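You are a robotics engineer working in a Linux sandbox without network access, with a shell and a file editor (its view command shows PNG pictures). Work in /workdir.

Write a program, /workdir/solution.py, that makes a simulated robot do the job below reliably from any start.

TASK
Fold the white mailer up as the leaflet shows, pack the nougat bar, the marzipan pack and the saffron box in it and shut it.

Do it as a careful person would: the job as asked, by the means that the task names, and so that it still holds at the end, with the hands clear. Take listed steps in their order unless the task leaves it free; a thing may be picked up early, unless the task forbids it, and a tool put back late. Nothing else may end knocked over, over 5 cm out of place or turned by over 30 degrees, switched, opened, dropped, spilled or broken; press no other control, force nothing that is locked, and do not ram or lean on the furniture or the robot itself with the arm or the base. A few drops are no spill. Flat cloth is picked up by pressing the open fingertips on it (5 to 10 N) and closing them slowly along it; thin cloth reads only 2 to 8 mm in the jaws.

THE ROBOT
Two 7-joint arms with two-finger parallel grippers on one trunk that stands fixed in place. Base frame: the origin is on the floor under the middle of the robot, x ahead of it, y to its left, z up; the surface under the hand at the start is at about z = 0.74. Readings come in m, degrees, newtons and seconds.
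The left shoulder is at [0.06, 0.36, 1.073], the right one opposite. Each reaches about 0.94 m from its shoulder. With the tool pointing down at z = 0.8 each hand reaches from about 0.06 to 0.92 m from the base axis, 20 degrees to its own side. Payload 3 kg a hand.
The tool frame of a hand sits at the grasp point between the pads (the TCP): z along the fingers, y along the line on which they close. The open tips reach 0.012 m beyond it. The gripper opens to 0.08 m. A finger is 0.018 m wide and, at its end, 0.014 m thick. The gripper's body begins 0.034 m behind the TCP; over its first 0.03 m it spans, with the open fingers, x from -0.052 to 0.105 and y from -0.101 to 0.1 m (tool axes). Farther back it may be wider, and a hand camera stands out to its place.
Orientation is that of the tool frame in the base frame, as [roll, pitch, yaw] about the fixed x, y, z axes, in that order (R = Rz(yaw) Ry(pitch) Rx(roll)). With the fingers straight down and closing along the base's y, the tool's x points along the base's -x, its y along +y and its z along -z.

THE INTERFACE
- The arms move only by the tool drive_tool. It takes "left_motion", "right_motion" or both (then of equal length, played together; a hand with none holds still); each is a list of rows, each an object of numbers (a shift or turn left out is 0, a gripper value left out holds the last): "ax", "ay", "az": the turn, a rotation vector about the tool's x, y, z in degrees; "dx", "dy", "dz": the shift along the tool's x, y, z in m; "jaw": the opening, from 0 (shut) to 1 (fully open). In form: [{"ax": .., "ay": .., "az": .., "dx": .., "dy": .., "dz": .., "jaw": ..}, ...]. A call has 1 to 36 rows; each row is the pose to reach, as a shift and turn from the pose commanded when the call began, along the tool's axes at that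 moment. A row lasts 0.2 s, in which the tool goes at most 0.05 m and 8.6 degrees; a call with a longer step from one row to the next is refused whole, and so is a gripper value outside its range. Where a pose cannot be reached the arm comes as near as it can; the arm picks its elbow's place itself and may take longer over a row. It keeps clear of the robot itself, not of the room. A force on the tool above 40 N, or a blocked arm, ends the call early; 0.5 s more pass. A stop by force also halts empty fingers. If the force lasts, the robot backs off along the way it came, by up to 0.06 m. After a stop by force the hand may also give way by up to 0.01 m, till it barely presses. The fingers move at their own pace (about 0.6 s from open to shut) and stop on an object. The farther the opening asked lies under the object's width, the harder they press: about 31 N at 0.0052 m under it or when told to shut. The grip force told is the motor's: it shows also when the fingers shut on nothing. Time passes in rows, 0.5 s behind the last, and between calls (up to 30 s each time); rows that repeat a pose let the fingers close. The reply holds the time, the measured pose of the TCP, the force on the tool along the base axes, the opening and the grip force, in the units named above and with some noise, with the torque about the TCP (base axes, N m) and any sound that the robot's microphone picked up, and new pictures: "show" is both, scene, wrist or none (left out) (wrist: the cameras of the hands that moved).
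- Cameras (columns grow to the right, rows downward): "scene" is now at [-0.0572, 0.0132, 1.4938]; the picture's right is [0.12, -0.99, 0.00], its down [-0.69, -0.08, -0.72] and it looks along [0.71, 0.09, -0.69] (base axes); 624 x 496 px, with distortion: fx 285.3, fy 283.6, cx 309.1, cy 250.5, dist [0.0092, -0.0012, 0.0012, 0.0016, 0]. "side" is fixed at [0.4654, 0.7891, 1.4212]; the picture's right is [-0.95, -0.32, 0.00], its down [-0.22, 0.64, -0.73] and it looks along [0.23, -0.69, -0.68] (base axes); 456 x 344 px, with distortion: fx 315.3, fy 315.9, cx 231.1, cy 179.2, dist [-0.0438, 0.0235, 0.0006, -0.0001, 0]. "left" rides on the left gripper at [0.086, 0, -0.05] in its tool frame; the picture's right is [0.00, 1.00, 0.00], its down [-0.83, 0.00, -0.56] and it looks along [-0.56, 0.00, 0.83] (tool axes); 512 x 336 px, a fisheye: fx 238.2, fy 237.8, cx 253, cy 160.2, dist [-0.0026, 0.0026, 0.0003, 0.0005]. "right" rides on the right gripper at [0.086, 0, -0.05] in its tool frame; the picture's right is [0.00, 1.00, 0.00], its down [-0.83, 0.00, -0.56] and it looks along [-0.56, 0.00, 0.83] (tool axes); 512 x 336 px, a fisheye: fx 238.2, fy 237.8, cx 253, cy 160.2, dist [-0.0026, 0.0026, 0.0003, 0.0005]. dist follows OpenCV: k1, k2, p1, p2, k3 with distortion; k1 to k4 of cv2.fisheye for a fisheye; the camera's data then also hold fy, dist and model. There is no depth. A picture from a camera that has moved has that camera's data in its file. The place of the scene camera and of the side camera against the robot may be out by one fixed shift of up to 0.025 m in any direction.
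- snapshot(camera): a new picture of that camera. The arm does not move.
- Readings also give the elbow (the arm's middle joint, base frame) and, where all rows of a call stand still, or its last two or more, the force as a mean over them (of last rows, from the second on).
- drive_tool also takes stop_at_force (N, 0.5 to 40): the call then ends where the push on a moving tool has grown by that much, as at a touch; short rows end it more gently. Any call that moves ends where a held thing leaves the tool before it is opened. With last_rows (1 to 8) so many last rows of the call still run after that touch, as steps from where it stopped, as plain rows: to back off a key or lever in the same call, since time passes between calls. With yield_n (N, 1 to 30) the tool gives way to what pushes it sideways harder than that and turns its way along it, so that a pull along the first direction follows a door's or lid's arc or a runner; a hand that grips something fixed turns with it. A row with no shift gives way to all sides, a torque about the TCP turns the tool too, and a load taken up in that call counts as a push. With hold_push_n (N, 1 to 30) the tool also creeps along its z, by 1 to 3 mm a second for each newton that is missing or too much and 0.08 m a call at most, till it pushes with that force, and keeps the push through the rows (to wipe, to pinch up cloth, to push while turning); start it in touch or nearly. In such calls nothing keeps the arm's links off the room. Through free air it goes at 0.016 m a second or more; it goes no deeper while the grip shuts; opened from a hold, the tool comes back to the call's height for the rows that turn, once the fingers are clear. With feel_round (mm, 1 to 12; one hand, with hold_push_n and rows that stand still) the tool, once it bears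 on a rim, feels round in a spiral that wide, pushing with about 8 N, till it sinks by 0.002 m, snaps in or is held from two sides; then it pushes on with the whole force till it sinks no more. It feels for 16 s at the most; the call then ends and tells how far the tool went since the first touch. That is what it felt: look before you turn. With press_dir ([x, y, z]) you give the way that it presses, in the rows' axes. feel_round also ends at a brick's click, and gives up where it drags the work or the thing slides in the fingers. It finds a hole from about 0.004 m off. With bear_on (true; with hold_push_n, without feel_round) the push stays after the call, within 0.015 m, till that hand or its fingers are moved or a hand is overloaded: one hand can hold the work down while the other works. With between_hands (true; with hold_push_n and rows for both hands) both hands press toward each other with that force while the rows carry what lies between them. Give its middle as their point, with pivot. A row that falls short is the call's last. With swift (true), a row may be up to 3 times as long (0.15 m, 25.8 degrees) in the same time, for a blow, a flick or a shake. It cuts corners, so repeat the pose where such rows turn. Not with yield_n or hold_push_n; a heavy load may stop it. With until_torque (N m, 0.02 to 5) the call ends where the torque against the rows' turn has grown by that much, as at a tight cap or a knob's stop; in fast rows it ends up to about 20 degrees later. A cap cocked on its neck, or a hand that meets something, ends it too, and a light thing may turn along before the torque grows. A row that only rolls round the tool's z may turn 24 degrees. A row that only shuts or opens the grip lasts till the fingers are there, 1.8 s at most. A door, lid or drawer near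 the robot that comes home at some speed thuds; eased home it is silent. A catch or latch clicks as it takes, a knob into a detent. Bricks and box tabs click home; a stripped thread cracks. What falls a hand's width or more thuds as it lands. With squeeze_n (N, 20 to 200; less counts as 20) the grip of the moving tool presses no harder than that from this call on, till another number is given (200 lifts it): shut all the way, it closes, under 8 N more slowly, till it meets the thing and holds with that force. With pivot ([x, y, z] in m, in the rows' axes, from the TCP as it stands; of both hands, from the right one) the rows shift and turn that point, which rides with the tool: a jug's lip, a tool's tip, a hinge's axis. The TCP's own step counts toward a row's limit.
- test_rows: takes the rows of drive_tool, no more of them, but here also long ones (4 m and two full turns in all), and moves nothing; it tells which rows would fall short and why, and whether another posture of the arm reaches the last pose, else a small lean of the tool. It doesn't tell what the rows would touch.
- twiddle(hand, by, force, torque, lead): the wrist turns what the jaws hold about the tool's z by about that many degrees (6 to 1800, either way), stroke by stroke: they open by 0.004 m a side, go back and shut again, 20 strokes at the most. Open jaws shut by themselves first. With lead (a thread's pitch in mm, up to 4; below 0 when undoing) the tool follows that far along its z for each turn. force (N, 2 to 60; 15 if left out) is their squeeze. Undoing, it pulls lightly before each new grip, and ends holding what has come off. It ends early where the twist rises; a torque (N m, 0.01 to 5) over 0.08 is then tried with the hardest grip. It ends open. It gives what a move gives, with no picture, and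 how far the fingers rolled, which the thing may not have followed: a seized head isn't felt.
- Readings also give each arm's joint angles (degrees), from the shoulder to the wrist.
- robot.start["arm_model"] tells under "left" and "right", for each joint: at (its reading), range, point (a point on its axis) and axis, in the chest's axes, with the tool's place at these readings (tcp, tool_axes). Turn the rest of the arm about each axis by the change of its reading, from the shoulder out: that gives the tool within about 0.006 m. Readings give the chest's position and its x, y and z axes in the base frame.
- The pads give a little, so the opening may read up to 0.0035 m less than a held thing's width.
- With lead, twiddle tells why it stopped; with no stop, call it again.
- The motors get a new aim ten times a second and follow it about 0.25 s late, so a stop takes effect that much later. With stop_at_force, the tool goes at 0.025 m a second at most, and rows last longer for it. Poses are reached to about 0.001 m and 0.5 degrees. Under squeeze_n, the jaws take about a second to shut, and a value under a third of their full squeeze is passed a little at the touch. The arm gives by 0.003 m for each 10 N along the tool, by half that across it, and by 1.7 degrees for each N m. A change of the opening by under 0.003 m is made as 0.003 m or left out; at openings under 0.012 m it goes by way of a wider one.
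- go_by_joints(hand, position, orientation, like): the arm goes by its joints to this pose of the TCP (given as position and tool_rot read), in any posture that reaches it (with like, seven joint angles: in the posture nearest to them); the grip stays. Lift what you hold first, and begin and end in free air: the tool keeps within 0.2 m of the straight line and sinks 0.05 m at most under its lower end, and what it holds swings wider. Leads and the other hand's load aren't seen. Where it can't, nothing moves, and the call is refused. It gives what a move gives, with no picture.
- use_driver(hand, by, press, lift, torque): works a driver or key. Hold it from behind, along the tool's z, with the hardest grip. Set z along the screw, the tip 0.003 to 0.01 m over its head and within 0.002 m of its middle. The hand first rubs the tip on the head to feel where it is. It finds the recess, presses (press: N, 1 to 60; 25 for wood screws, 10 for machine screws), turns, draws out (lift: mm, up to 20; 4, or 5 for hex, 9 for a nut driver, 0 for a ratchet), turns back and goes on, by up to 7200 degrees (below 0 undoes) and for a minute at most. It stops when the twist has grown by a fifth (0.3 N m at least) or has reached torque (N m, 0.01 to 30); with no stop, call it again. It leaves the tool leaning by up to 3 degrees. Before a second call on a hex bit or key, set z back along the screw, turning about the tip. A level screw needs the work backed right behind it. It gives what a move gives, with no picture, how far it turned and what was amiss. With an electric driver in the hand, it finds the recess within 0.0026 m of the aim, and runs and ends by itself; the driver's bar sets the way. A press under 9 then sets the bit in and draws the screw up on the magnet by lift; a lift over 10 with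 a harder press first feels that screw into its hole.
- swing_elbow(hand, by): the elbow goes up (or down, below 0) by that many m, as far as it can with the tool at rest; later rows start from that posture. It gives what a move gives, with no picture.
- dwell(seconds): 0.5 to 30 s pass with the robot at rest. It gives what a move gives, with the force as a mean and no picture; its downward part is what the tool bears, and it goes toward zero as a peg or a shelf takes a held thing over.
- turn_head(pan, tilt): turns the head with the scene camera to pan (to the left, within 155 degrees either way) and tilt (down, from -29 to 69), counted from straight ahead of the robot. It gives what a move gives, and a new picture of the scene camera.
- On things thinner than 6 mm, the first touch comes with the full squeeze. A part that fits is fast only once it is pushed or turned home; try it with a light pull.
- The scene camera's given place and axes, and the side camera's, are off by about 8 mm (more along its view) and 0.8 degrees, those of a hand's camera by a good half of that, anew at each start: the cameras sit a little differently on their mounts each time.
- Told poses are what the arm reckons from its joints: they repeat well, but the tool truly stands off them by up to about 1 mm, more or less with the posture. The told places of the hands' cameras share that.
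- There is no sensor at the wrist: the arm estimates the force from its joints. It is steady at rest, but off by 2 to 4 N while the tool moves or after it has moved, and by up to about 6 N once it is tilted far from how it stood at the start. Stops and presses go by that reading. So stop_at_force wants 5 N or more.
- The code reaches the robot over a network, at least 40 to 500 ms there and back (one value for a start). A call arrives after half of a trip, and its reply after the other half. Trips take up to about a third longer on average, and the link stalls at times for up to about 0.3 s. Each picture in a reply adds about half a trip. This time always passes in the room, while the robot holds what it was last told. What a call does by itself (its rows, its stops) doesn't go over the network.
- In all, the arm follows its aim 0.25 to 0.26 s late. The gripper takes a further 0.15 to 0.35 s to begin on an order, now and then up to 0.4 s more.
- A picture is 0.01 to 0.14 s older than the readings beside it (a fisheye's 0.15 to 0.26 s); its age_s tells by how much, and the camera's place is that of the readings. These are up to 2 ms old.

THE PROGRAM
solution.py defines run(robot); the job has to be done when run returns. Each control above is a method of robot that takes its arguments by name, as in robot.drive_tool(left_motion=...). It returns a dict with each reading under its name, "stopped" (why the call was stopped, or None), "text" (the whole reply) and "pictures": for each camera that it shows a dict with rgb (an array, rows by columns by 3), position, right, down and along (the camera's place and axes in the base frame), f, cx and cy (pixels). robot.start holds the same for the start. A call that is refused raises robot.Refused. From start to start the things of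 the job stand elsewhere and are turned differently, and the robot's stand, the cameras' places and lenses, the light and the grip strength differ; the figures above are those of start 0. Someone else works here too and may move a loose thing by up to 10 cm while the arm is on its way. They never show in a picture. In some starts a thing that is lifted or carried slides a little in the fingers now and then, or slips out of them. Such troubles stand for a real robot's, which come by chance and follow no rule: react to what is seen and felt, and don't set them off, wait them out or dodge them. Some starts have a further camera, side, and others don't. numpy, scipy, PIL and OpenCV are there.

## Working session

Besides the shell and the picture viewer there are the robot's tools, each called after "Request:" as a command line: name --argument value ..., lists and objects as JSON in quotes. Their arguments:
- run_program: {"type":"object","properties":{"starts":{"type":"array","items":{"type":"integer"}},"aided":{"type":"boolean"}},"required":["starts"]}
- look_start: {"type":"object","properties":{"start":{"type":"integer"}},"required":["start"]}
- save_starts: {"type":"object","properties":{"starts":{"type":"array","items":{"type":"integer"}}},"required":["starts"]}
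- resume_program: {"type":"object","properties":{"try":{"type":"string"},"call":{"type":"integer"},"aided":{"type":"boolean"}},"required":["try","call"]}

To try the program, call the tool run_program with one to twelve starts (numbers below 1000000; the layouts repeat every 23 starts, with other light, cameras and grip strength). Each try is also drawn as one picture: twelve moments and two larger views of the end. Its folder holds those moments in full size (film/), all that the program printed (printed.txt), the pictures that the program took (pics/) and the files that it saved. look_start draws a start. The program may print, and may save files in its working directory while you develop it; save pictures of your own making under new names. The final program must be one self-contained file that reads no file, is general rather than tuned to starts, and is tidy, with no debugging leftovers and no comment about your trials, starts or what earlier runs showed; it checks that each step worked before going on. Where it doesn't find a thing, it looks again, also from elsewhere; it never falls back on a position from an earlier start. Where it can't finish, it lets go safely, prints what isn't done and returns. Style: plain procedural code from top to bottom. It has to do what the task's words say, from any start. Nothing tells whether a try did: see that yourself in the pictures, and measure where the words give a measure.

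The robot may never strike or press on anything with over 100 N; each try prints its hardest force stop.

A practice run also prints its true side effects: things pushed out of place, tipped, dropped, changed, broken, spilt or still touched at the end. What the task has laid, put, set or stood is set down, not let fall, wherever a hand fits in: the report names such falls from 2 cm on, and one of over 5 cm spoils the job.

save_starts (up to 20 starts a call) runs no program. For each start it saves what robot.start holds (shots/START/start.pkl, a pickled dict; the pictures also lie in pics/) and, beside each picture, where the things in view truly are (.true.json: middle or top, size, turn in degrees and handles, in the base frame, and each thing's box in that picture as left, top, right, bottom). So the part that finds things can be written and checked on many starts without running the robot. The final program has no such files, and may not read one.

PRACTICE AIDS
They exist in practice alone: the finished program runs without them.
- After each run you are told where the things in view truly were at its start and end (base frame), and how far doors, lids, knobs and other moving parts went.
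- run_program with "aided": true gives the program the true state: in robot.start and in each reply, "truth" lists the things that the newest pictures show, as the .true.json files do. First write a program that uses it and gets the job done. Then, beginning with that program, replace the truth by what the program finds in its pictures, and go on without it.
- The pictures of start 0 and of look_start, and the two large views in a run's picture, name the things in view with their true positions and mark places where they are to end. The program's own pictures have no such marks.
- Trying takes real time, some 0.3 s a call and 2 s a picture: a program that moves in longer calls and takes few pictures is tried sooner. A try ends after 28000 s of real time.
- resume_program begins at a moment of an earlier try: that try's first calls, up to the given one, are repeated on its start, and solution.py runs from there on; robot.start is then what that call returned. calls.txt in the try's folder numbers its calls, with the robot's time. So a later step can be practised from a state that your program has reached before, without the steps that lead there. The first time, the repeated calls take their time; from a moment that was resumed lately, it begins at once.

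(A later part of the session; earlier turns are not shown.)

```bash
cd /workdir && wc -l lib.py see.py plan.py steps.py close.py job.py dev.py && cat close.py
```

```text
  325 lib.py
  270 see.py
  123 plan.py
  487 steps.py
  401 close.py
   39 job.py
  122 dev.py
 1767 total


# ---------------------------------------------------------------- packing

# name: length, width, height; then how it is lowered in: its place, the camera's side, the hand's roll and pitch
GOODS = {'marzipan pack': ((100, 50, 18), ((-33, 1, 20), 270, -8, 8)),
         'saffron box': ((60, 42, 17), ((38, -10, 20), 270, 8, 8)),
         'nougat bar': ((120, 45, 17), ((0, 1, 36), 0, 12, 0))}
OFF_CENTRE = {'marzipan pack': 11}  # it has to reach the back wall before the hand does
OVER_BOX = tool((0, -45, 160), 270)


def good_colours(view, near, reach, cell, broad=True, hidden=True):
    """A level grid through near, how clearly each cell shows neither tray nor wood, and which good its colours suggest."""
    def gap(colour):
        warm, yellow = np.moveaxis(tint - colour, -1, 0)
        return np.hypot(warm - 0.35 * yellow, 0.4 * yellow)

    def around(mask):
        return ndimage.maximum_filter(ndimage.uniform_filter(mask * 1.0, int(12 / cell)) > 0.6, int(44 / cell))

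    grid = near + np.stack(np.broadcast_arrays(*np.mgrid[-reach:reach:cell, -reach:reach:cell], 0), -1)
    eye, tint = lens_pose(view)[:3, 3], np.nan_to_num(sample(view, 'tint', grid))
    mailer = meets_card(stacked_frames(S['box'], S['angles']), eye, grid.reshape(-1, 3), np.inf).reshape(grid.shape[:2])
    tint[ndimage.maximum_filter(mailer & hidden, int(16 / cell)) | ~(on_table('to_edge', eye, grid) > 0)] = 0
    green = np.median(np.vstack([tint[gap(TRAY) < 0.045], TRAY]), axis=0)
    red, purple, cream = (tint[..., 0] > 0.15) & (tint[..., 1] > -0.35), tint[..., 1] < -0.42, True
    if broad:
        red, purple = around(red), around(purple)
        cream = (gap((-0.15, -0.19)) < 0.09) & ~red & ~purple & (on_table('to_tall', eye, grid) > 0)
    return (grid, np.clip(np.minimum(gap(green), gap((0, 0))) / 0.03 - 1, 0, 1),
            {'marzipan pack': red, 'saffron box': purple, 'nougat bar': cream})


def find_good(view, name, near, reach):
    """The frame on top of a good, searched for in the level plane through near; None if it is not there."""
    length, width, height = GOODS[name][0]
    corners = np.array([(-1, -1, 0), (1, -1, 0), (1, 1, 0), (-1, 1, 0)]) * (length / 2, width / 2, 0)
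    grid, foreign, colours = good_colours(view, near, reach + 80, 2.5)
    score, index, rough = best_match(foreign * colours[name], [corners[:, :2]], range(0, 180, 6), 2.5, 8)
    S['score'] = score
    if score < 0.4:
        return None
    near, eye = grid[index], lens_pose(view)[:3, 3]
    grid, foreign, colours = good_colours(view, near, length / 2 + 35, 1, broad=False)
    fits = []
    for yaw in rough + np.r_[-9:9.1:1.5, 81:99.1:1.5]:
        top = apply(turn(Z, yaw), corners)
        underside = top + (eye - near - top) * height / (eye[2] - near[2] + height)
        outline = cv2.convexHull(np.vstack([top, underside])[:, :2].astype(np.float32))[:, 0]
        fits.append(best_match(foreign * (1 + colours[name]), [outline], [0], 1, 5)[:2] + (yaw,))
    _, index, yaw = max(fits)
    return shift(grid[index]) @ turn(Z, yaw)


def crowding(view, top, name):
    """On each side of a good, how much of the room for a finger is taken by something else."""
    width = GOODS[name][0][1]
    grid, foreign, _ = good_colours(view, top[:3, 3], 70, 1, broad=False)
    x, y, _ = np.moveaxis(apply(inv(top), grid), -1, 0)
    return [foreign[(np.abs(x) < 20) & (np.abs(side * y - width / 2 - 16) < 8)].mean() for side in (-1, 1)]


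def on_tray(place):
    return least('to_any', level(place, 0)[None], [(0, 0, 0)])[0] < 0


def astride_good(top):
    """The easier way round to grasp a good across its width, 4 mm above its underside; the hand leans only to reach far."""
    poses = [tool((*top[:2, 3], TABLE + 4 + 6 * on_tray(top[:2, 3])), heading(top) + half) for half in (0, 180)]
    pose = min(poses, key=lambda T: min(strain('right', T), 5) + abs(heading(T) % 360 - 210) / 200)
    leans = [(pose @ turn(X, roll) @ turn(Y, pitch), abs(roll) / 6 + abs(pitch) / 12)
             for roll in (-5, 0, 5) for pitch in range(-24, 25, 4)]
    return min(leans, key=lambda lean: lack(-posture('right', lean[0])[1], -698, 4) + lean[1])[0]


def search_good(name):
    """Look for a good over the tray, then over the rest of the table."""
    middle = S['tray'].mean(0) if len(S['tray']) else GRID[90, 110]
    for x, y in (middle[:2], middle[:2] - (100, 0), (middle[:2] + S['box'][:2, 3]) / 2, S['box'][:2, 3]):
        swing({'right': tool((np.clip(x - 50, 400, 680), y, TABLE + 220), 180)}, 200)
        top = find_good(picture('right'), name, np.array([x, y, TABLE + 6 + GOODS[name][0][2]]), 220)
        if top is not None:
            return top
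    return None


def draw_aside(top, side):
    """Slide a good toward one of its sides, with the shut fingertips on it."""
    pose = astride_good(top)
    start = shift(top[:3, 3] - 6 * side * top[:3, 1] + 3 * Z - pose[:3, 3]) @ pose
    swing({'right': above(start, 15)}, jaw={'right': 0})
    move({'right': start}, stop_at_force=7)
    move({'right': [S['right']] * 5 + [shift(26 * side * top[:3, 1]) @ S['right']]}, step=3, hold_push_n=6)
    S['right'] = measured('right')
    lift_off('right', 100)


def pick(name, top):
    """Grasp a good and lift it a little; False if it is not in the hand then."""
    (length, width, height), (*_, pitch) = GOODS[name]
    middle = astride_good(top)
    for _ in range(4):
        swing({'right': middle @ shift(35 - length / 2, 0, -100)}, 100, jaw={'right': width + 18})
        view = picture('right')
        top = find_good(view, name, middle[:3, 3] + (height - 4) * Z, 60)
        if top is None:
            return False
        before, middle = middle, astride_good(top)
        if np.linalg.norm((middle - before) @ (50, 0, 0, 1)) < 15:
            break
    taken = crowding(view, top, name)
    if max(taken) > 0.4:
        draw_aside(top, np.sign(taken[0] - taken[1]))
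        return False
    grasp = middle @ shift(OFF_CENTRE.get(name, 0)) @ turn(Y, pitch)
    swing({'right': above(grasp, 24)})
    if move({'right': grasp}, stop_at_force=7):
        lift_off('right', 1.5)
    if S['right'][2, 3] < grasp[2, 3] + 8:
        grip('right', 0, squeeze_n=20)
        if abs(opening('right') - width) < 5:
            move({'right': above(grasp, 30)}, step=20)
            return abs(opening('right') - width) < 5
        grip('right', width + 18)
    lift_off('right', 100)
    return False


def marzipan_offset(pitch):
    """Where the middle of the held marzipan pack is, from the fingers toward the hand's camera."""
    ends = np.arange(22, 80, 0.5)
    underside = [[(x, y, 4) for x in ends] for y in range(-15, 16, 5)]
    red = sample(picture('right'), 'tint', apply(S['right'] @ turn(Y, -pitch), underside))[..., 0] > 0.1
    return ends[red.mean(0) > 0.5].max(initial=22) - 50


def carry_round_lid():
    """From behind the box, bring the right hand to its side, clear of the open lid."""
    u, v, _ = local('right')[:3, 3]
    for aside in ((max(abs(u), 230), v), (230, 10)) if v > 20 else ():
        place = apply(S['box'], (np.copysign(aside[0], u), aside[1], 100))
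        swing({'right': shift(place - S['right'][:3, 3]) @ S['right']}, 100, step=25)


def lay_in(name):
    """Bring the held good into the box and let it go there; False if it is not in then."""
    (_, width, _), (place, camera, roll, pitch) = GOODS[name]
    taken = S['right']
    hover = tool((*place[:2], 100), camera) @ turn(Y, pitch)
    carry_round_lid()
    for _ in range(3):
        expected = S['box']
        swing({'right': expected @ hover}, 100, step=25, twist=6)
        if abs(opening('right') - width) > 5:
            return False
        locate('right', 'left')
        if apart(S['box'], expected) > 20:
            continue
        offset = marzipan_offset(pitch) if name == 'marzipan pack' else 0
        if not -23 < offset < 1:
            break
        goal = tool(place, camera) @ turn(X, roll) @ shift(-offset) @ turn(Y, pitch)
        work({'right': above(goal, 65)})
        work({'right': goal}, stop_at_force=7)
        if local('right')[2, 3] < place[2] + 12:
            work({'right': shift(0, 6) @ local('right')}, step=2)  # out of the way of the tuck flap
            grip('right', width + 7)
            work({'right': [above(goal, 70), OVER_BOX]})
            locate('right')
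            return True
        lift_off('right', 100 - local('right')[2, 3])
    swing({'right': above(taken, 15)}, 215, step=25, twist=6)
    set_down('right')
    return False


def set_down(hand):
    move({hand: above(S[hand], TABLE + 4 - S[hand][2, 3])}, stop_at_force=7)
    grip(hand, opening(hand) + 10)
    lift_off(hand, 100)


def shown_in_box(hand, *names):
    """How much of the box's floor has the colours of these goods, as the hand's camera sees it."""
    grid, _, colours = good_colours(picture(hand), apply(S['box'], (0, 0, 21)), 100, 2.5, hidden=False)
    u, v, _ = np.moveaxis(apply(inv(S['box']), grid), -1, 0)
    return sum(colours[name][(np.abs(u) < 85) & (np.abs(v) < 50)].mean() for name in names)


def pack(name):
    for _ in range(7):
        top = search_good(name)
        if top is None:
            swing({'right': S['box'] @ tool((0, 50, 170), 270)}, 170)
            if shown_in_box('right', name) > 0.12:
                return
        elif pick(name, top) and lay_in(name):
            return
    raise Trouble('the %s could not be packed' % name)


def pack_goods():
    slide('left', last_place())
    leave_side('left')
    locate('left')
    move({'left': shift(0, 80, 40) @ S['left']})
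    travel('left', tool((540, S['box'][1, 3] + 300, TABLE + 270), 130))
    for name in GOODS:
        pack(name)


# ---------------------------------------------------------------- shutting

def wing_hold(side, lid, wing, under=0):
    return (crease('back', 89) @ crease('lid', lid) @ crease(('wing', side), wing)
            @ shift(114 * side, 180, 1.5 - under) @ tool((0, 0, 0), 38 * side - 90, 90, 90 - 52 * side))


def astride_wing(side, lid, out, behind=0, skew=25, up=77):
    """One finger lies behind the lid, the other holds the wing square to it."""
    T = turn(X, -0.45 * (lid + 10)) @ turn(Y, side * skew) @ tool((0, 0, 0), side * 40 - 90, 90, 90 - side * 50)
    ahead = np.sign(T[2, 1])
    front, rear = [apply(T, [(x, ahead * k * (20 + y), -z) for x in (-9, 9) for y in (0, 14) for z in (0, 18)])
                   for k in (1, -1)]
    place = (side * (88.5 + out - (side * front[:, 0]).min()), 123.5 + up - front[:, 1].mean(), -behind - rear[:, 2].max())
    return crease('back', 89) @ crease('lid', lid) @ shift(np.array(place)) @ T


def last_place():
    scenes = [{hand: [wing_hold(side, -34, 0, 22) @ shift(0, 0, -60), wing_hold(side, 50, 0), astride_wing(side, -8, 80, 6, 0),
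                      astride_wing(side, 50, 0)] for side, hand in HANDS.items()}, {'left': [astride_side(1, 24)]},
              {'right': [OVER_BOX, tool((-33, 1, 100), 270), tool((0, 1, 100), 0)]},
              {'left': [wing_hold(-1, -25, 0)], 'right': [wing_hold(1, -25, 105)]},
              {'left': [wing_hold(-1, -25, 105)], 'right': [wing_hold(1, -25, 35)]}]
    return best_place((570, 100, -90), range(-130, -49, 10), scenes, shape(S['angles']), [(-80, -25), (80, -25), (0, 40)])


def both_jaws(width):
    return dict.fromkeys(HANDS.values(), width)


def grip_both(width):
    move({hand: [S[hand]] * 2 for hand in HANDS.values()}, jaw=both_jaws(width), squeeze_n=200)


def let_go_both():
    grip_both(40)
    move({hand: S[hand] @ shift(0, 0, -70) for hand in HANDS.values()})


def pinch_wings():
    holds = {hand: wing_hold(side, -34, 0, 22) for side, hand in HANDS.items()}
    for _ in range(4):
        swing({hand: S['box'] @ above(hold, 75) @ shift(0, 0, -70) for hand, hold in holds.items()}, 200, jaw=both_jaws(80))
        locate('right', 'left')
        if apart(S['box'], S['place']) > 50:
            park('left')
            take_hold('right', front_hold(pinch(40), 88))
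            slide('right', S['place'])
            let_go('right', 130)
            continue
        work({hand: [holds[hand] @ shift(0, 0, -60), holds[hand], wing_hold(side, -34, 0)] for side, hand in HANDS.items()}, step=15)
        grip_both(0)
        if holds_card('left') and holds_card('right'):
            return
        let_go_both()
    raise Trouble('the wings could not be grasped')


def fold_wings():
    """Pinch both wings, bend the lid forward and back with them, and fold each in turn."""
    pinch_wings()
    stages = route([(-34, 0, 0), (50, 0, 0), (-25, 0, 0), (-25, 0, 105), (-25, 0, 35), (-25, 105, 35), (-8, 48, 48)], 5)
    work({hand: [wing_hold(side, stage[0], stage[1 + (side > 0)]) for stage in stages] for side, hand in HANDS.items()},
         step=15, twist=5)
    if not (holds_card('left') and holds_card('right')):
        raise Trouble('a wing slipped from the fingers')
    let_go_both()
    S['angles'].update({'lid': -5, 'flap': 51, ('wing', -1): 48, ('wing', 1): 48})
    look('right', 'left')


def nearer_side():
    """The side whose hand reaches over the upright lid more easily."""
    return min(HANDS, key=lambda side: strain(HANDS[side], S['box'] @ mirrored(side, tool((0, 70, 250), 0))) - 0.1 * side)


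def crush_flap():
    """Fold the flap flat against the upright lid between the fingers, so that it stays square."""
    def on_flap(flap):
        return mirrored(side, tool(apply(upright @ crease('flap', flap), (0, 269, 0)) + 32 * Y, 0))

    def astride(width):
        return mirrored(side, tool(apply(upright, (0, 200, 0)) + (4 - width / 2) * Y, 0))

    side, upright = nearer_side(), crease('back', 89) @ crease('lid', -5)
    hand, other = HANDS[side], HANDS[-side]
    start = local(hand)
    move({other: S[other] @ shift(0, 0, -45), hand: above(S[hand], 60)}, jaw={hand: 64})
    elbows_up()
    for _ in range(3):
        work({hand: above(on_flap(50), 35)})
        if not work({hand: [on_flap(flap) for flap in range(50, 131, 10)]}, stop_at_force=18):
            break
        lift_off(hand, 240 - local(hand)[2, 3])
        locate(hand, other, ranges={'lid': (-25, 15)})
    else:
        raise Trouble('the flap does not fold')
    for width in (44, 34, 24, 56):
        work({hand: [astride(width)] * 2}, jaw={hand: width})
    work({hand: above(astride(56), 80)}, step=15)
    work({hand: [above(start, 50), start]})
    S['angles'].update(lid=0.1, flap=85)


def tuck_wings():
    """Squeeze the wings square and tip the lid forward until they are inside the side walls; False if they jam."""
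    def both(*points, **options):
        return work({hand: [astride_wing(side, *point) for point in points] for side, hand in HANDS.items()}, **options)

    start = np.clip(S['angles']['lid'] - 5, -15, 1)
    S['angles'].update({('wing', -1): 48, ('wing', 1): 48})
    swing({hand: S['box'] @ astride_wing(side, start, 80, 6, 0) for side, hand in HANDS.items()}, 200, jaw=both_jaws(46))
    elbows_up()
    expected = S['box']
    locate('right', 'left')
    across = (inv(S['box']) @ expected)[0, 3]
    S['box'] = S['box'] @ shift(0.75 * across * (abs(across) < 12))  # from the sides, small shifts across can hardly be told
    both((start, 80, 6, 0), (start, 45, 6, 0), step=15)
    if (both((start, 20, 6, 0), (start, -1, 6, 0), step=3, stop_at_force=14)
            or both((start, -1.5, 6, 12), twist=3) or both((start, -1, 3, 25), twist=3, jaw=both_jaws(40))
            or both(*[(lid, -1, 0, 25, 77 - 0.12 * lid) for lid in range(5, 51, 5)], step=4, stop_at_force=16)):
        return False
    both((50, 4, 0, 25, 71), step=2)
    S['angles'].update({'lid': 44, ('wing', -1): 90, ('wing', 1): 90})
    return True


def leave_wing(side):
    hand = HANDS[side]
    work({hand: [shift(side * out, 1, up) @ local(hand) for out, up in ((26, 4), (66, 45))]}, step=15)


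def tuck_flap(side, lid_held):
    """With one finger on the lid and one on the flap, steer the flap in behind the front wall; False if it jams."""
    def on_flap(flap, lid):
        front = apply(crease('back', 90) @ crease('lid', 46) @ crease('flap', flap), (12, 268, 0))
        return mirrored(side, turn(X, lid - 46, (0, 56.5, 68.5)) @ tool(front, 0, 5, 270, (0, 21, 0)))

    def behind_edge(lid):
        return mirrored(side, tool(apply(crease('back', 90) @ crease('lid', lid), (12, 192, 0)) - 30 * Y, 0))

    hand, start = HANDS[side], np.clip(S['angles']['lid'] - 3, 46, 54)
    swing({hand: S['box'] @ above(on_flap(75, start), 85)}, 210, jaw={hand: 42})
    if work({hand: above(on_flap(75, start), 40)}, stop_at_force=14):
        return False
    look(hand)
    if work({hand: [on_flap(flap, start) for flap in (75, 85, 95)]}, step=5, stop_at_force=14):
        return False
    if lid_held:
        leave_wing(-side)
    if work({hand: [on_flap(flap, start) for flap in (102, 109, 114, 119)]
             + [on_flap(119, lid) for lid in np.linspace(start, 67, 6)[1:]]}, step=3.5, stop_at_force=14):
        return False
    work({hand: behind_edge(69)}, jaw={hand: 60}, twist=5)
    return not work({hand: [behind_edge(lid) for lid in (75, 80, 85)]}, step=2, stop_at_force=14)


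def press_lid(side):
    """Press on the lid's front; False if the fingers do not get down to the box's top."""
    hand = HANDS[side]
    swing({hand: S['box'] @ mirrored(side, tool((0, -35, 120), 0))}, 120, jaw={hand: 0})
    work({hand: mirrored(side, tool((0, -35, 66), 0))}, step=2.5, stop_at_force=18)
    S['angles'].update(lid=90, flap=90)
    return local(hand)[2, 3] < 76


def shut_lid():
    """Tuck in the wings and the flap and press the lid down; the lid's angle tells how far that has got."""
    side = nearer_side()
    hand, other = HANDS[side], HANDS[-side]
    for _ in range(5):
        wings_out = S['angles']['lid'] < 30
        going = not wings_out or tuck_wings()
        if wings_out:
            leave_wing(side)
        if going and S['angles']['lid'] < 75:
            going = tuck_flap(side, wings_out)
            lift_off(hand, 40)
        going = going and press_lid(side)
        if abs(local(other)[0, 3]) < 130:
            leave_wing(-side)
        swing({hand: S['box'] @ mirrored(side, tool((90, -10, 215), 0))}, 215)
        park(other)
        gaping = shown_in_box(hand, 'marzipan pack', 'saffron box') > 0.03
        S['angles'].update({('wing', each): 48 if gaping else 90 for each in HANDS})
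        locate(hand, ranges={'lid': (-15, 15) if gaping else (36, 93)})
        if going and S['angles']['lid'] > 85:
            return
    raise Trouble('the lid does not stay shut')
```

```bash
cd /workdir && cat lib.py job.py mk
```

```text
"""Fold the mailer, pack the three goods and shut it. Lengths are in mm, angles in degrees."""
import re
from itertools import product

import numpy as np
import cv2
from scipy import ndimage
from scipy.spatial.transform import Rotation

TABLE = 740.0
TIP = 12.0
X, Y, Z = np.eye(3)
CELL = 5.0
GRID = np.stack(np.broadcast_arrays(*np.mgrid[150:1150:CELL, -750:900:CELL], TABLE), -1)
TRAY = (-0.3, -0.21)
S = {}


class Trouble(Exception):
    """A step did not go as planned."""


# ---------------------------------------------------------------- geometry

def sin(a):
    return np.sin(np.radians(a))


def cos(a):
    return np.cos(np.radians(a))


def shift(x, y=0.0, z=0.0):
    T = np.eye(4)
    T[:3, 3] = x if np.ndim(x) else (x, y, z)
    return T


def turn(axis, angle, about=(0, 0, 0)):
    x, y, z = axis
    K = np.array([[0, -z, y], [z, 0, -x], [-y, x, 0]], float)
    T = np.eye(4)
    T[:3, :3] += sin(angle) * K + (1 - cos(angle)) * K @ K
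    T[:3, 3] = about - T[:3, :3] @ about
    return T


def unit(vectors):
    return vectors / np.linalg.norm(vectors, axis=-1, keepdims=True)


def inv(T):
    return np.linalg.inv(T)


def apply(T, points):
    return np.asarray(points, float) @ T[:3, :3].T + T[:3, 3]


def rotvec(T):
    return Rotation.from_matrix(T[:3, :3]).as_rotvec(degrees=True)


def from_rotvec(vector, place=(0, 0, 0)):
    T = shift(np.array(place, float))
    T[:3, :3] = Rotation.from_rotvec(vector, degrees=True).as_matrix()
    return T


def between(A, B, t):
    D = inv(A) @ B
    return A @ from_rotvec(rotvec(D) * t, D[:3, 3] * t)


def heading(T):
    return np.degrees(np.arctan2(T[1, 0], T[0, 0]))


def level(place, yaw):
    """A frame that lies on the table."""
    return shift(place[0], place[1], TABLE) @ turn(Z, yaw)


def apart(A, B):
    """The greatest distance between the corners of the box's floor at two places."""
    return np.linalg.norm(apply(A - B, [(u, v, 0) for u in (-98, 98) for v in (-56, 56)]), axis=1).max()


def above(pose, height):
    return shift(0, 0, height) @ pose


def tool(place, camera, lean=0.0, toward=0.0, contact=(0, 0, 0)):
    """Pose of the fingertips, pointing down.

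    camera is the azimuth of the camera's side; the hand leans toward another azimuth.
    contact is the point of the fingers (tool axes, from the tips) that comes to place.
    """
    lean_axis = (-sin(toward), cos(toward), 0)
    return (shift(np.array(place, float)) @ turn(lean_axis, lean) @ turn(Z, camera) @ turn(X, 180)
            @ shift(-np.array(contact, float)))


def mirrored(side, pose):
    """A pose that is meant for the box's right side, for that side."""
    return np.diag([side, 1, 1, 1]) @ pose @ np.diag([1, side, 1, 1])


# ---------------------------------------------------------------- the blank
# Flat coordinates: x to the right, y toward the lid, z up, origin under the middle of the floor.
# Each panel: parent, a point of its hinge, the hinge's axis, outline. The floor may rock on its back edge.

CARD = 3.0
PANELS = {
    'floor': (None, (0, 56.5), -X, [(-98.2, -56.5), (98.2, -56.5), (98.2, 56.5), (-98.2, 56.5)]),
    'front': ('floor', (0, -56.5), -X, [(-94.8, -56.5), (-94.8, -123.5), (-10, -123.5), (-7, -116.5), (0, -113.5),
                                        (7, -116.5), (10, -123.5), (94.8, -123.5), (94.8, -56.5)]),
    'back': ('floor', (0, 56.5), X, [(-94.8, 56.5), (94.8, 56.5), (94.8, 123.5), (-94.8, 123.5)]),
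    'lid': ('back', (0, 123.5), X, [(-87, 123.5), (87, 123.5), (87, 233), (-87, 233)]),
    'flap': ('lid', (0, 233), X, [(-82.5, 233), (82.5, 233), (82.5, 276), (80, 285), (73.5, 291.5), (64.5, 294),
                                  (-64.5, 294), (-73.5, 291.5), (-80, 285), (-82.5, 276)]),
}
for side in (-1, 1):
    for name, parent, hinge, outline in (
            ('front ear', 'front', 94.8, [(94.8, -59.5), (94.8, -121), (123, -120), (147, -106), (147, -59.5)]),
            ('back ear', 'back', 94.8, [(94.8, 59.5), (147, 59.5), (147, 106), (123, 120), (94.8, 121)]),
            ('outer', 'floor', 98.2, [(98.2, -58), (165.3, -58), (165.3, 58), (98.2, 58)]),
            ('top', ('outer', side), 165.3, [(165.3, -54), (172, -54), (172, 54), (165.3, 54)]),
            ('inner', ('top', side), 172, [(172, -54), (236, -51), (236, 51), (172, 54)]),
            ('wing', 'lid', 87, [(87, 125), (100, 127), (115, 136), (130, 150), (145, 172), (145, 206), (87, 226)])):
        PANELS[name, side] = (parent, (side * hinge, 0), -side * Y, [(side * x, y) for x, y in outline][::side])
FLAT = dict.fromkeys(PANELS, 0.0)


def crease(name, angle):
    """The motion of a panel that folds by angle, in flat coordinates."""
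    _, hinge, axis, _ = PANELS[name]
    return turn(axis, angle, (hinge[0], hinge[1], CARD / 2))


def panel_frames(box, angles):
    frames = {}
    for name, (parent, *_) in PANELS.items():
        frames[name] = frames.get(parent, box) @ crease(name, angles.get(name, 0))
    return frames


# ---------------------------------------------------------------- moving

ROWS = 36
HANDS = {-1: 'left', 1: 'right'}
SHOULDERS = {'left': np.array([60, 360, 1073.0]), 'right': np.array([60, -360, 1073.0])}


def measured(hand):
    reply = S['reply']
    T = shift(np.array(reply[hand + '_position']) * 1000)
    T[:3, :3] = Rotation.from_euler('xyz', reply[hand + '_tool_rot'], degrees=True).as_matrix()
    return T @ shift(0, 0, TIP)


def opening(hand):
    return S['reply'][hand + '_grip_width'] * 1000


def row(start, goal, jaw):
    D = shift(0, 0, TIP) @ inv(start) @ goal @ shift(0, 0, -TIP)
    values = dict(zip(('dx', 'dy', 'dz', 'ax', 'ay', 'az'), map(float, np.r_[D[:3, 3] / 1000, rotvec(D)])))
    if jaw is not None:
        values['jaw'] = float(np.clip(jaw / 80, 0, 1))
    return values


def in_steps(paths, step, twist):
    """The hands' paths from where they are, cut into equally many short steps."""
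    poses = {hand: [S[hand]] for hand in paths}
    for k in range(max(map(len, paths.values()))):
        ends = {hand: (poses[hand][-1], path[min(k, len(path) - 1)]) for hand, path in paths.items()}
        size = max(max(np.linalg.norm(B[:3, 3] - A[:3, 3]) / step, np.linalg.norm(rotvec(inv(A) @ B)) / twist)
                   for A, B in ends.values())
        count = max(int(size + 0.999), 1)
        for hand, (A, B) in ends.items():
            poses[hand] += [between(A, B, (i + 1) / count) for i in range(count)]
    return {hand: poses[hand][1:] for hand in paths}


def move(paths, jaw=None, step=40.0, twist=8.0, watch=False, **options):
    """Take the fingertips of one or both hands through their poses.

    True if it ended early: at a touch (with stop_at_force) or at the loss of the held thing (with watch).
    """
    paths = {hand: path if isinstance(path, list) else [path] for hand, path in paths.items()}
    goals = {hand: path[-1][:3, 3] for hand, path in paths.items()}
    misses = 0
    while all(paths.values()) and misses < 4:
        paths = in_steps(paths, step, twist)
        rows = {hand + '_motion': [row(S[hand], T, (jaw or {}).get(hand)) for T in paths[hand][:ROWS]] for hand in paths}
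        reply = S['reply'] = S['robot'].drive_tool(**rows, **options)
        stop, short = reply['stopped'] or '', re.search(r'out of reach.*?row (\d+)', reply['text'])
        lost = 'left the tool' in stop
        S['clicks'] += reply['text'].count('click')
        for hand in HANDS.values():
            if hand + ' hand' in stop or (hand in paths and (stop or short)):
                S[hand] = measured(hand)
            elif hand in paths:
                S[hand] = paths[hand][:ROWS][-1]
        done, count = ROWS, min(map(len, paths.values()))
        if lost and not watch:
            done = int(re.search(r'row (\d+)', stop)[1]) - 1
        elif lost or stop and 'stop_at_force' in options:
            return True
        elif stop:
            raise Trouble(stop)
        elif short and int(short[1]) < count:  # the call ended there: go on to a later pose
            misses += 1
            done = min(int(short[1]) + 3 * misses, count - 1)
        paths = {hand: path[done:] for hand, path in paths.items()}
    if any(np.linalg.norm(S[hand][:3, 3] - goal) > 12 for hand, goal in goals.items()):
        raise Trouble('a hand does not reach its place')
    return False


def work(paths, **options):
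    """Like move, with the poses in the box's frame."""
    return move({hand: list(S['box'] @ np.reshape(path, (-1, 4, 4))) for hand, path in paths.items()}, **options)


def local(hand):
    """The pose that the hand was sent to, in the box's frame."""
    return inv(S['box']) @ S[hand]


def grip(hand, width, **options):
    move({hand: [S[hand]] * 2}, jaw={hand: width}, **options)


def holds_card(hand):
    return 1.2 < opening(hand) < 6


def back_off(hand, distance):
    move({hand: S[hand] @ shift(0, 0, -distance)})


def let_go(hand, distance):
    grip(hand, 30)
    back_off(hand, distance)


def way_round(hand, start, end):
    """Poses from start to end, turning the way round that keeps the wrist's roll within its range."""
    shortest = (heading(end) - heading(start) + 180) % 360 - 180
    turned = turn(Z, shortest, start[:3, 3]) @ start
    ways = []
    for angle in (shortest, shortest - np.copysign(360, shortest)):
        way = [between(turned, end, t) for t in np.linspace(0, 1, 25)]
        way = [turn(Z, angle * (t - 1), T[:3, 3]) @ T for t, T in zip(np.linspace(0, 1, 25), way)]
        rolls = np.unwrap(np.r_[S['reply'][hand + '_joint angles'][6], posture(hand, np.array(way))[4]], period=360)
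        ways.append((abs(rolls[-1] + 45) + abs(angle) / 50, way[::8]))
    return min(ways, key=lambda option: option[0])[1]


def swing(goals, height=None, **options):
    """Move through free air; at that height, if given."""
    def raised(pose):
        return pose if height is None else above(pose, max(TABLE + height - pose[2, 3], 0))

    move({hand: way_round(hand, raised(S[hand]), raised(goal)) + [goal] for hand, goal in goals.items()}, **options)
    S.update({hand: measured(hand) for hand in goals})


def travel(hand, goal, like=(0, 15, 0, 120, 0, 55, 0)):
    """Go through free air by the joints, ending in a posture like the given one; by default with the elbow up."""
    tcp = goal @ shift(0, 0, -TIP)
    for _ in range(2):
        try:
            S['reply'] = S['robot'].go_by_joints(
                hand=hand, position=(tcp[:3, 3] / 1000).tolist(), like=list(map(float, like)),
                orientation=Rotation.from_matrix(tcp[:3, :3]).as_euler('xyz', degrees=True).tolist())
        except S['robot'].Refused:
            swing({hand: goal}, goal[2, 3] - TABLE)
        else:
            S[hand] = measured(hand)
            return


def elbow_out(hand):
    joints = np.array(S['reply'][hand + '_joint angles'])
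    travel(hand, S[hand], joints + (60 - joints[2]) * np.array([-0.8, 0, 1, 0, -0.8, 0, 0.4]))


def elbows_up():
    """Raise an elbow that has sunk, before it gets in the other arm's way."""
    for hand in HANDS.values():
        height = S['reply'][hand + '_elbow'][2]
        if height < 1.24:
            S['reply'] = S['robot'].swing_elbow(hand=hand, by=1.34 - height)


def park(hand):
    side = 1 if hand == 'right' else -1
    swing({hand: tool((520, -side * max(400 - side * S['box'][1, 3], 330), TABLE + 280), 180)}, 220)


def bear_on(hand, force):
    """Press straight down from just above, softly at first, and keep pressing until the hand next moves."""
    for push in (force / 2, force):
        move({hand: [S[hand]] * 8}, hold_push_n=push, bear_on=True, press_dir=(-S[hand][2, :3]).tolist())
        S[hand] = measured(hand)


def lift_off(hand, height):
    move({hand: above(S[hand], height)})
    S[hand] = measured(hand)


def legs(a, b, step):
    a, b = np.array(a, float), np.array(b, float)
    count = int(np.abs(b - a).max() // step) + 1
    return [a + (b - a) * (i + 1) / count for i in range(count)]


def route(stages, step):
    """Values that lead from each stage to the next in small steps."""
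    return [values for a, b in zip(stages, stages[1:]) for values in legs(a, b, step)]


# ---------------------------------------------------------------- the job

STEPS = [(survey, 'finding the mailer'), (take_blank, 'raising the front wall'), (fold_front, 'folding the front wall'),
         (fold_back, 'folding the back wall'), (fold_left_ears, 'folding the left ears'),
         (close_left_side, 'rolling in the left wall'), (fold_right_ears, 'folding the right ears'),
         (close_right_side, 'rolling in the right wall'), (pack_goods, 'packing the goods'),
         (fold_wings, 'folding the wings'), (crush_flap, 'folding the flap'), (shut_lid, 'shutting the lid')]


def let_go_safely(hand):
    S[hand] = measured(hand)
    if S['reply'][hand + '_finger_force'] > 8 and opening(hand) > 30:
        set_down(hand)
    elif S[hand][2, 3] < TABLE + 200:
        grip(hand, max(opening(hand), 30))
        back_off(hand, 100)


def setup(robot):
    S.update(robot=robot, reply=robot.start, wood={}, clicks=0)
    S.update({hand: measured(hand) for hand in HANDS.values()})


def run(robot):
    setup(robot)
    for k, (step, _) in enumerate(STEPS):
        try:
            step()
        except (Trouble, robot.Refused) as trouble:
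            print('Stopped: %s. Not done: %s.' % (trouble, ', '.join(words for _, words in STEPS[k:])))
            for hand in HANDS.values():
                try:
                    let_go_safely(hand)
                except (Trouble, robot.Refused) as trouble:
                    print('The %s hand could not be drawn clear: %s.' % (hand, trouble))
            return
    print('The mailer is folded, packed and shut.')
#!/usr/bin/env python3
# mk "play args" [RUN step]
import sys,glob,pickle,ast,zlib
a=sys.argv[1:]; s=''.join(open('/workdir/'+f).read() for f in('lib.py','see.py','plan.py','steps.py','close.py','job.py','dev.py'))
args=a[0] if a else ''
if len(a)>2:
    f=glob.glob('/workdir/runs/%s*/mark_%s.pkl'%(a[1],a[2]))[0]; b=open(f,'rb').read()
    s+='\nSAVED=%r\n'%zlib.compress(b); print(f.split('/')[3],'call',pickle.loads(b)['D']['calls']); args='%r,'%a[2]+args
s+='def run(robot): play(robot,%s)\n'%args if args else 'def run(robot): play(robot)\n'
ast.parse(s); open('/workdir/solution.py','w').write(s)
```

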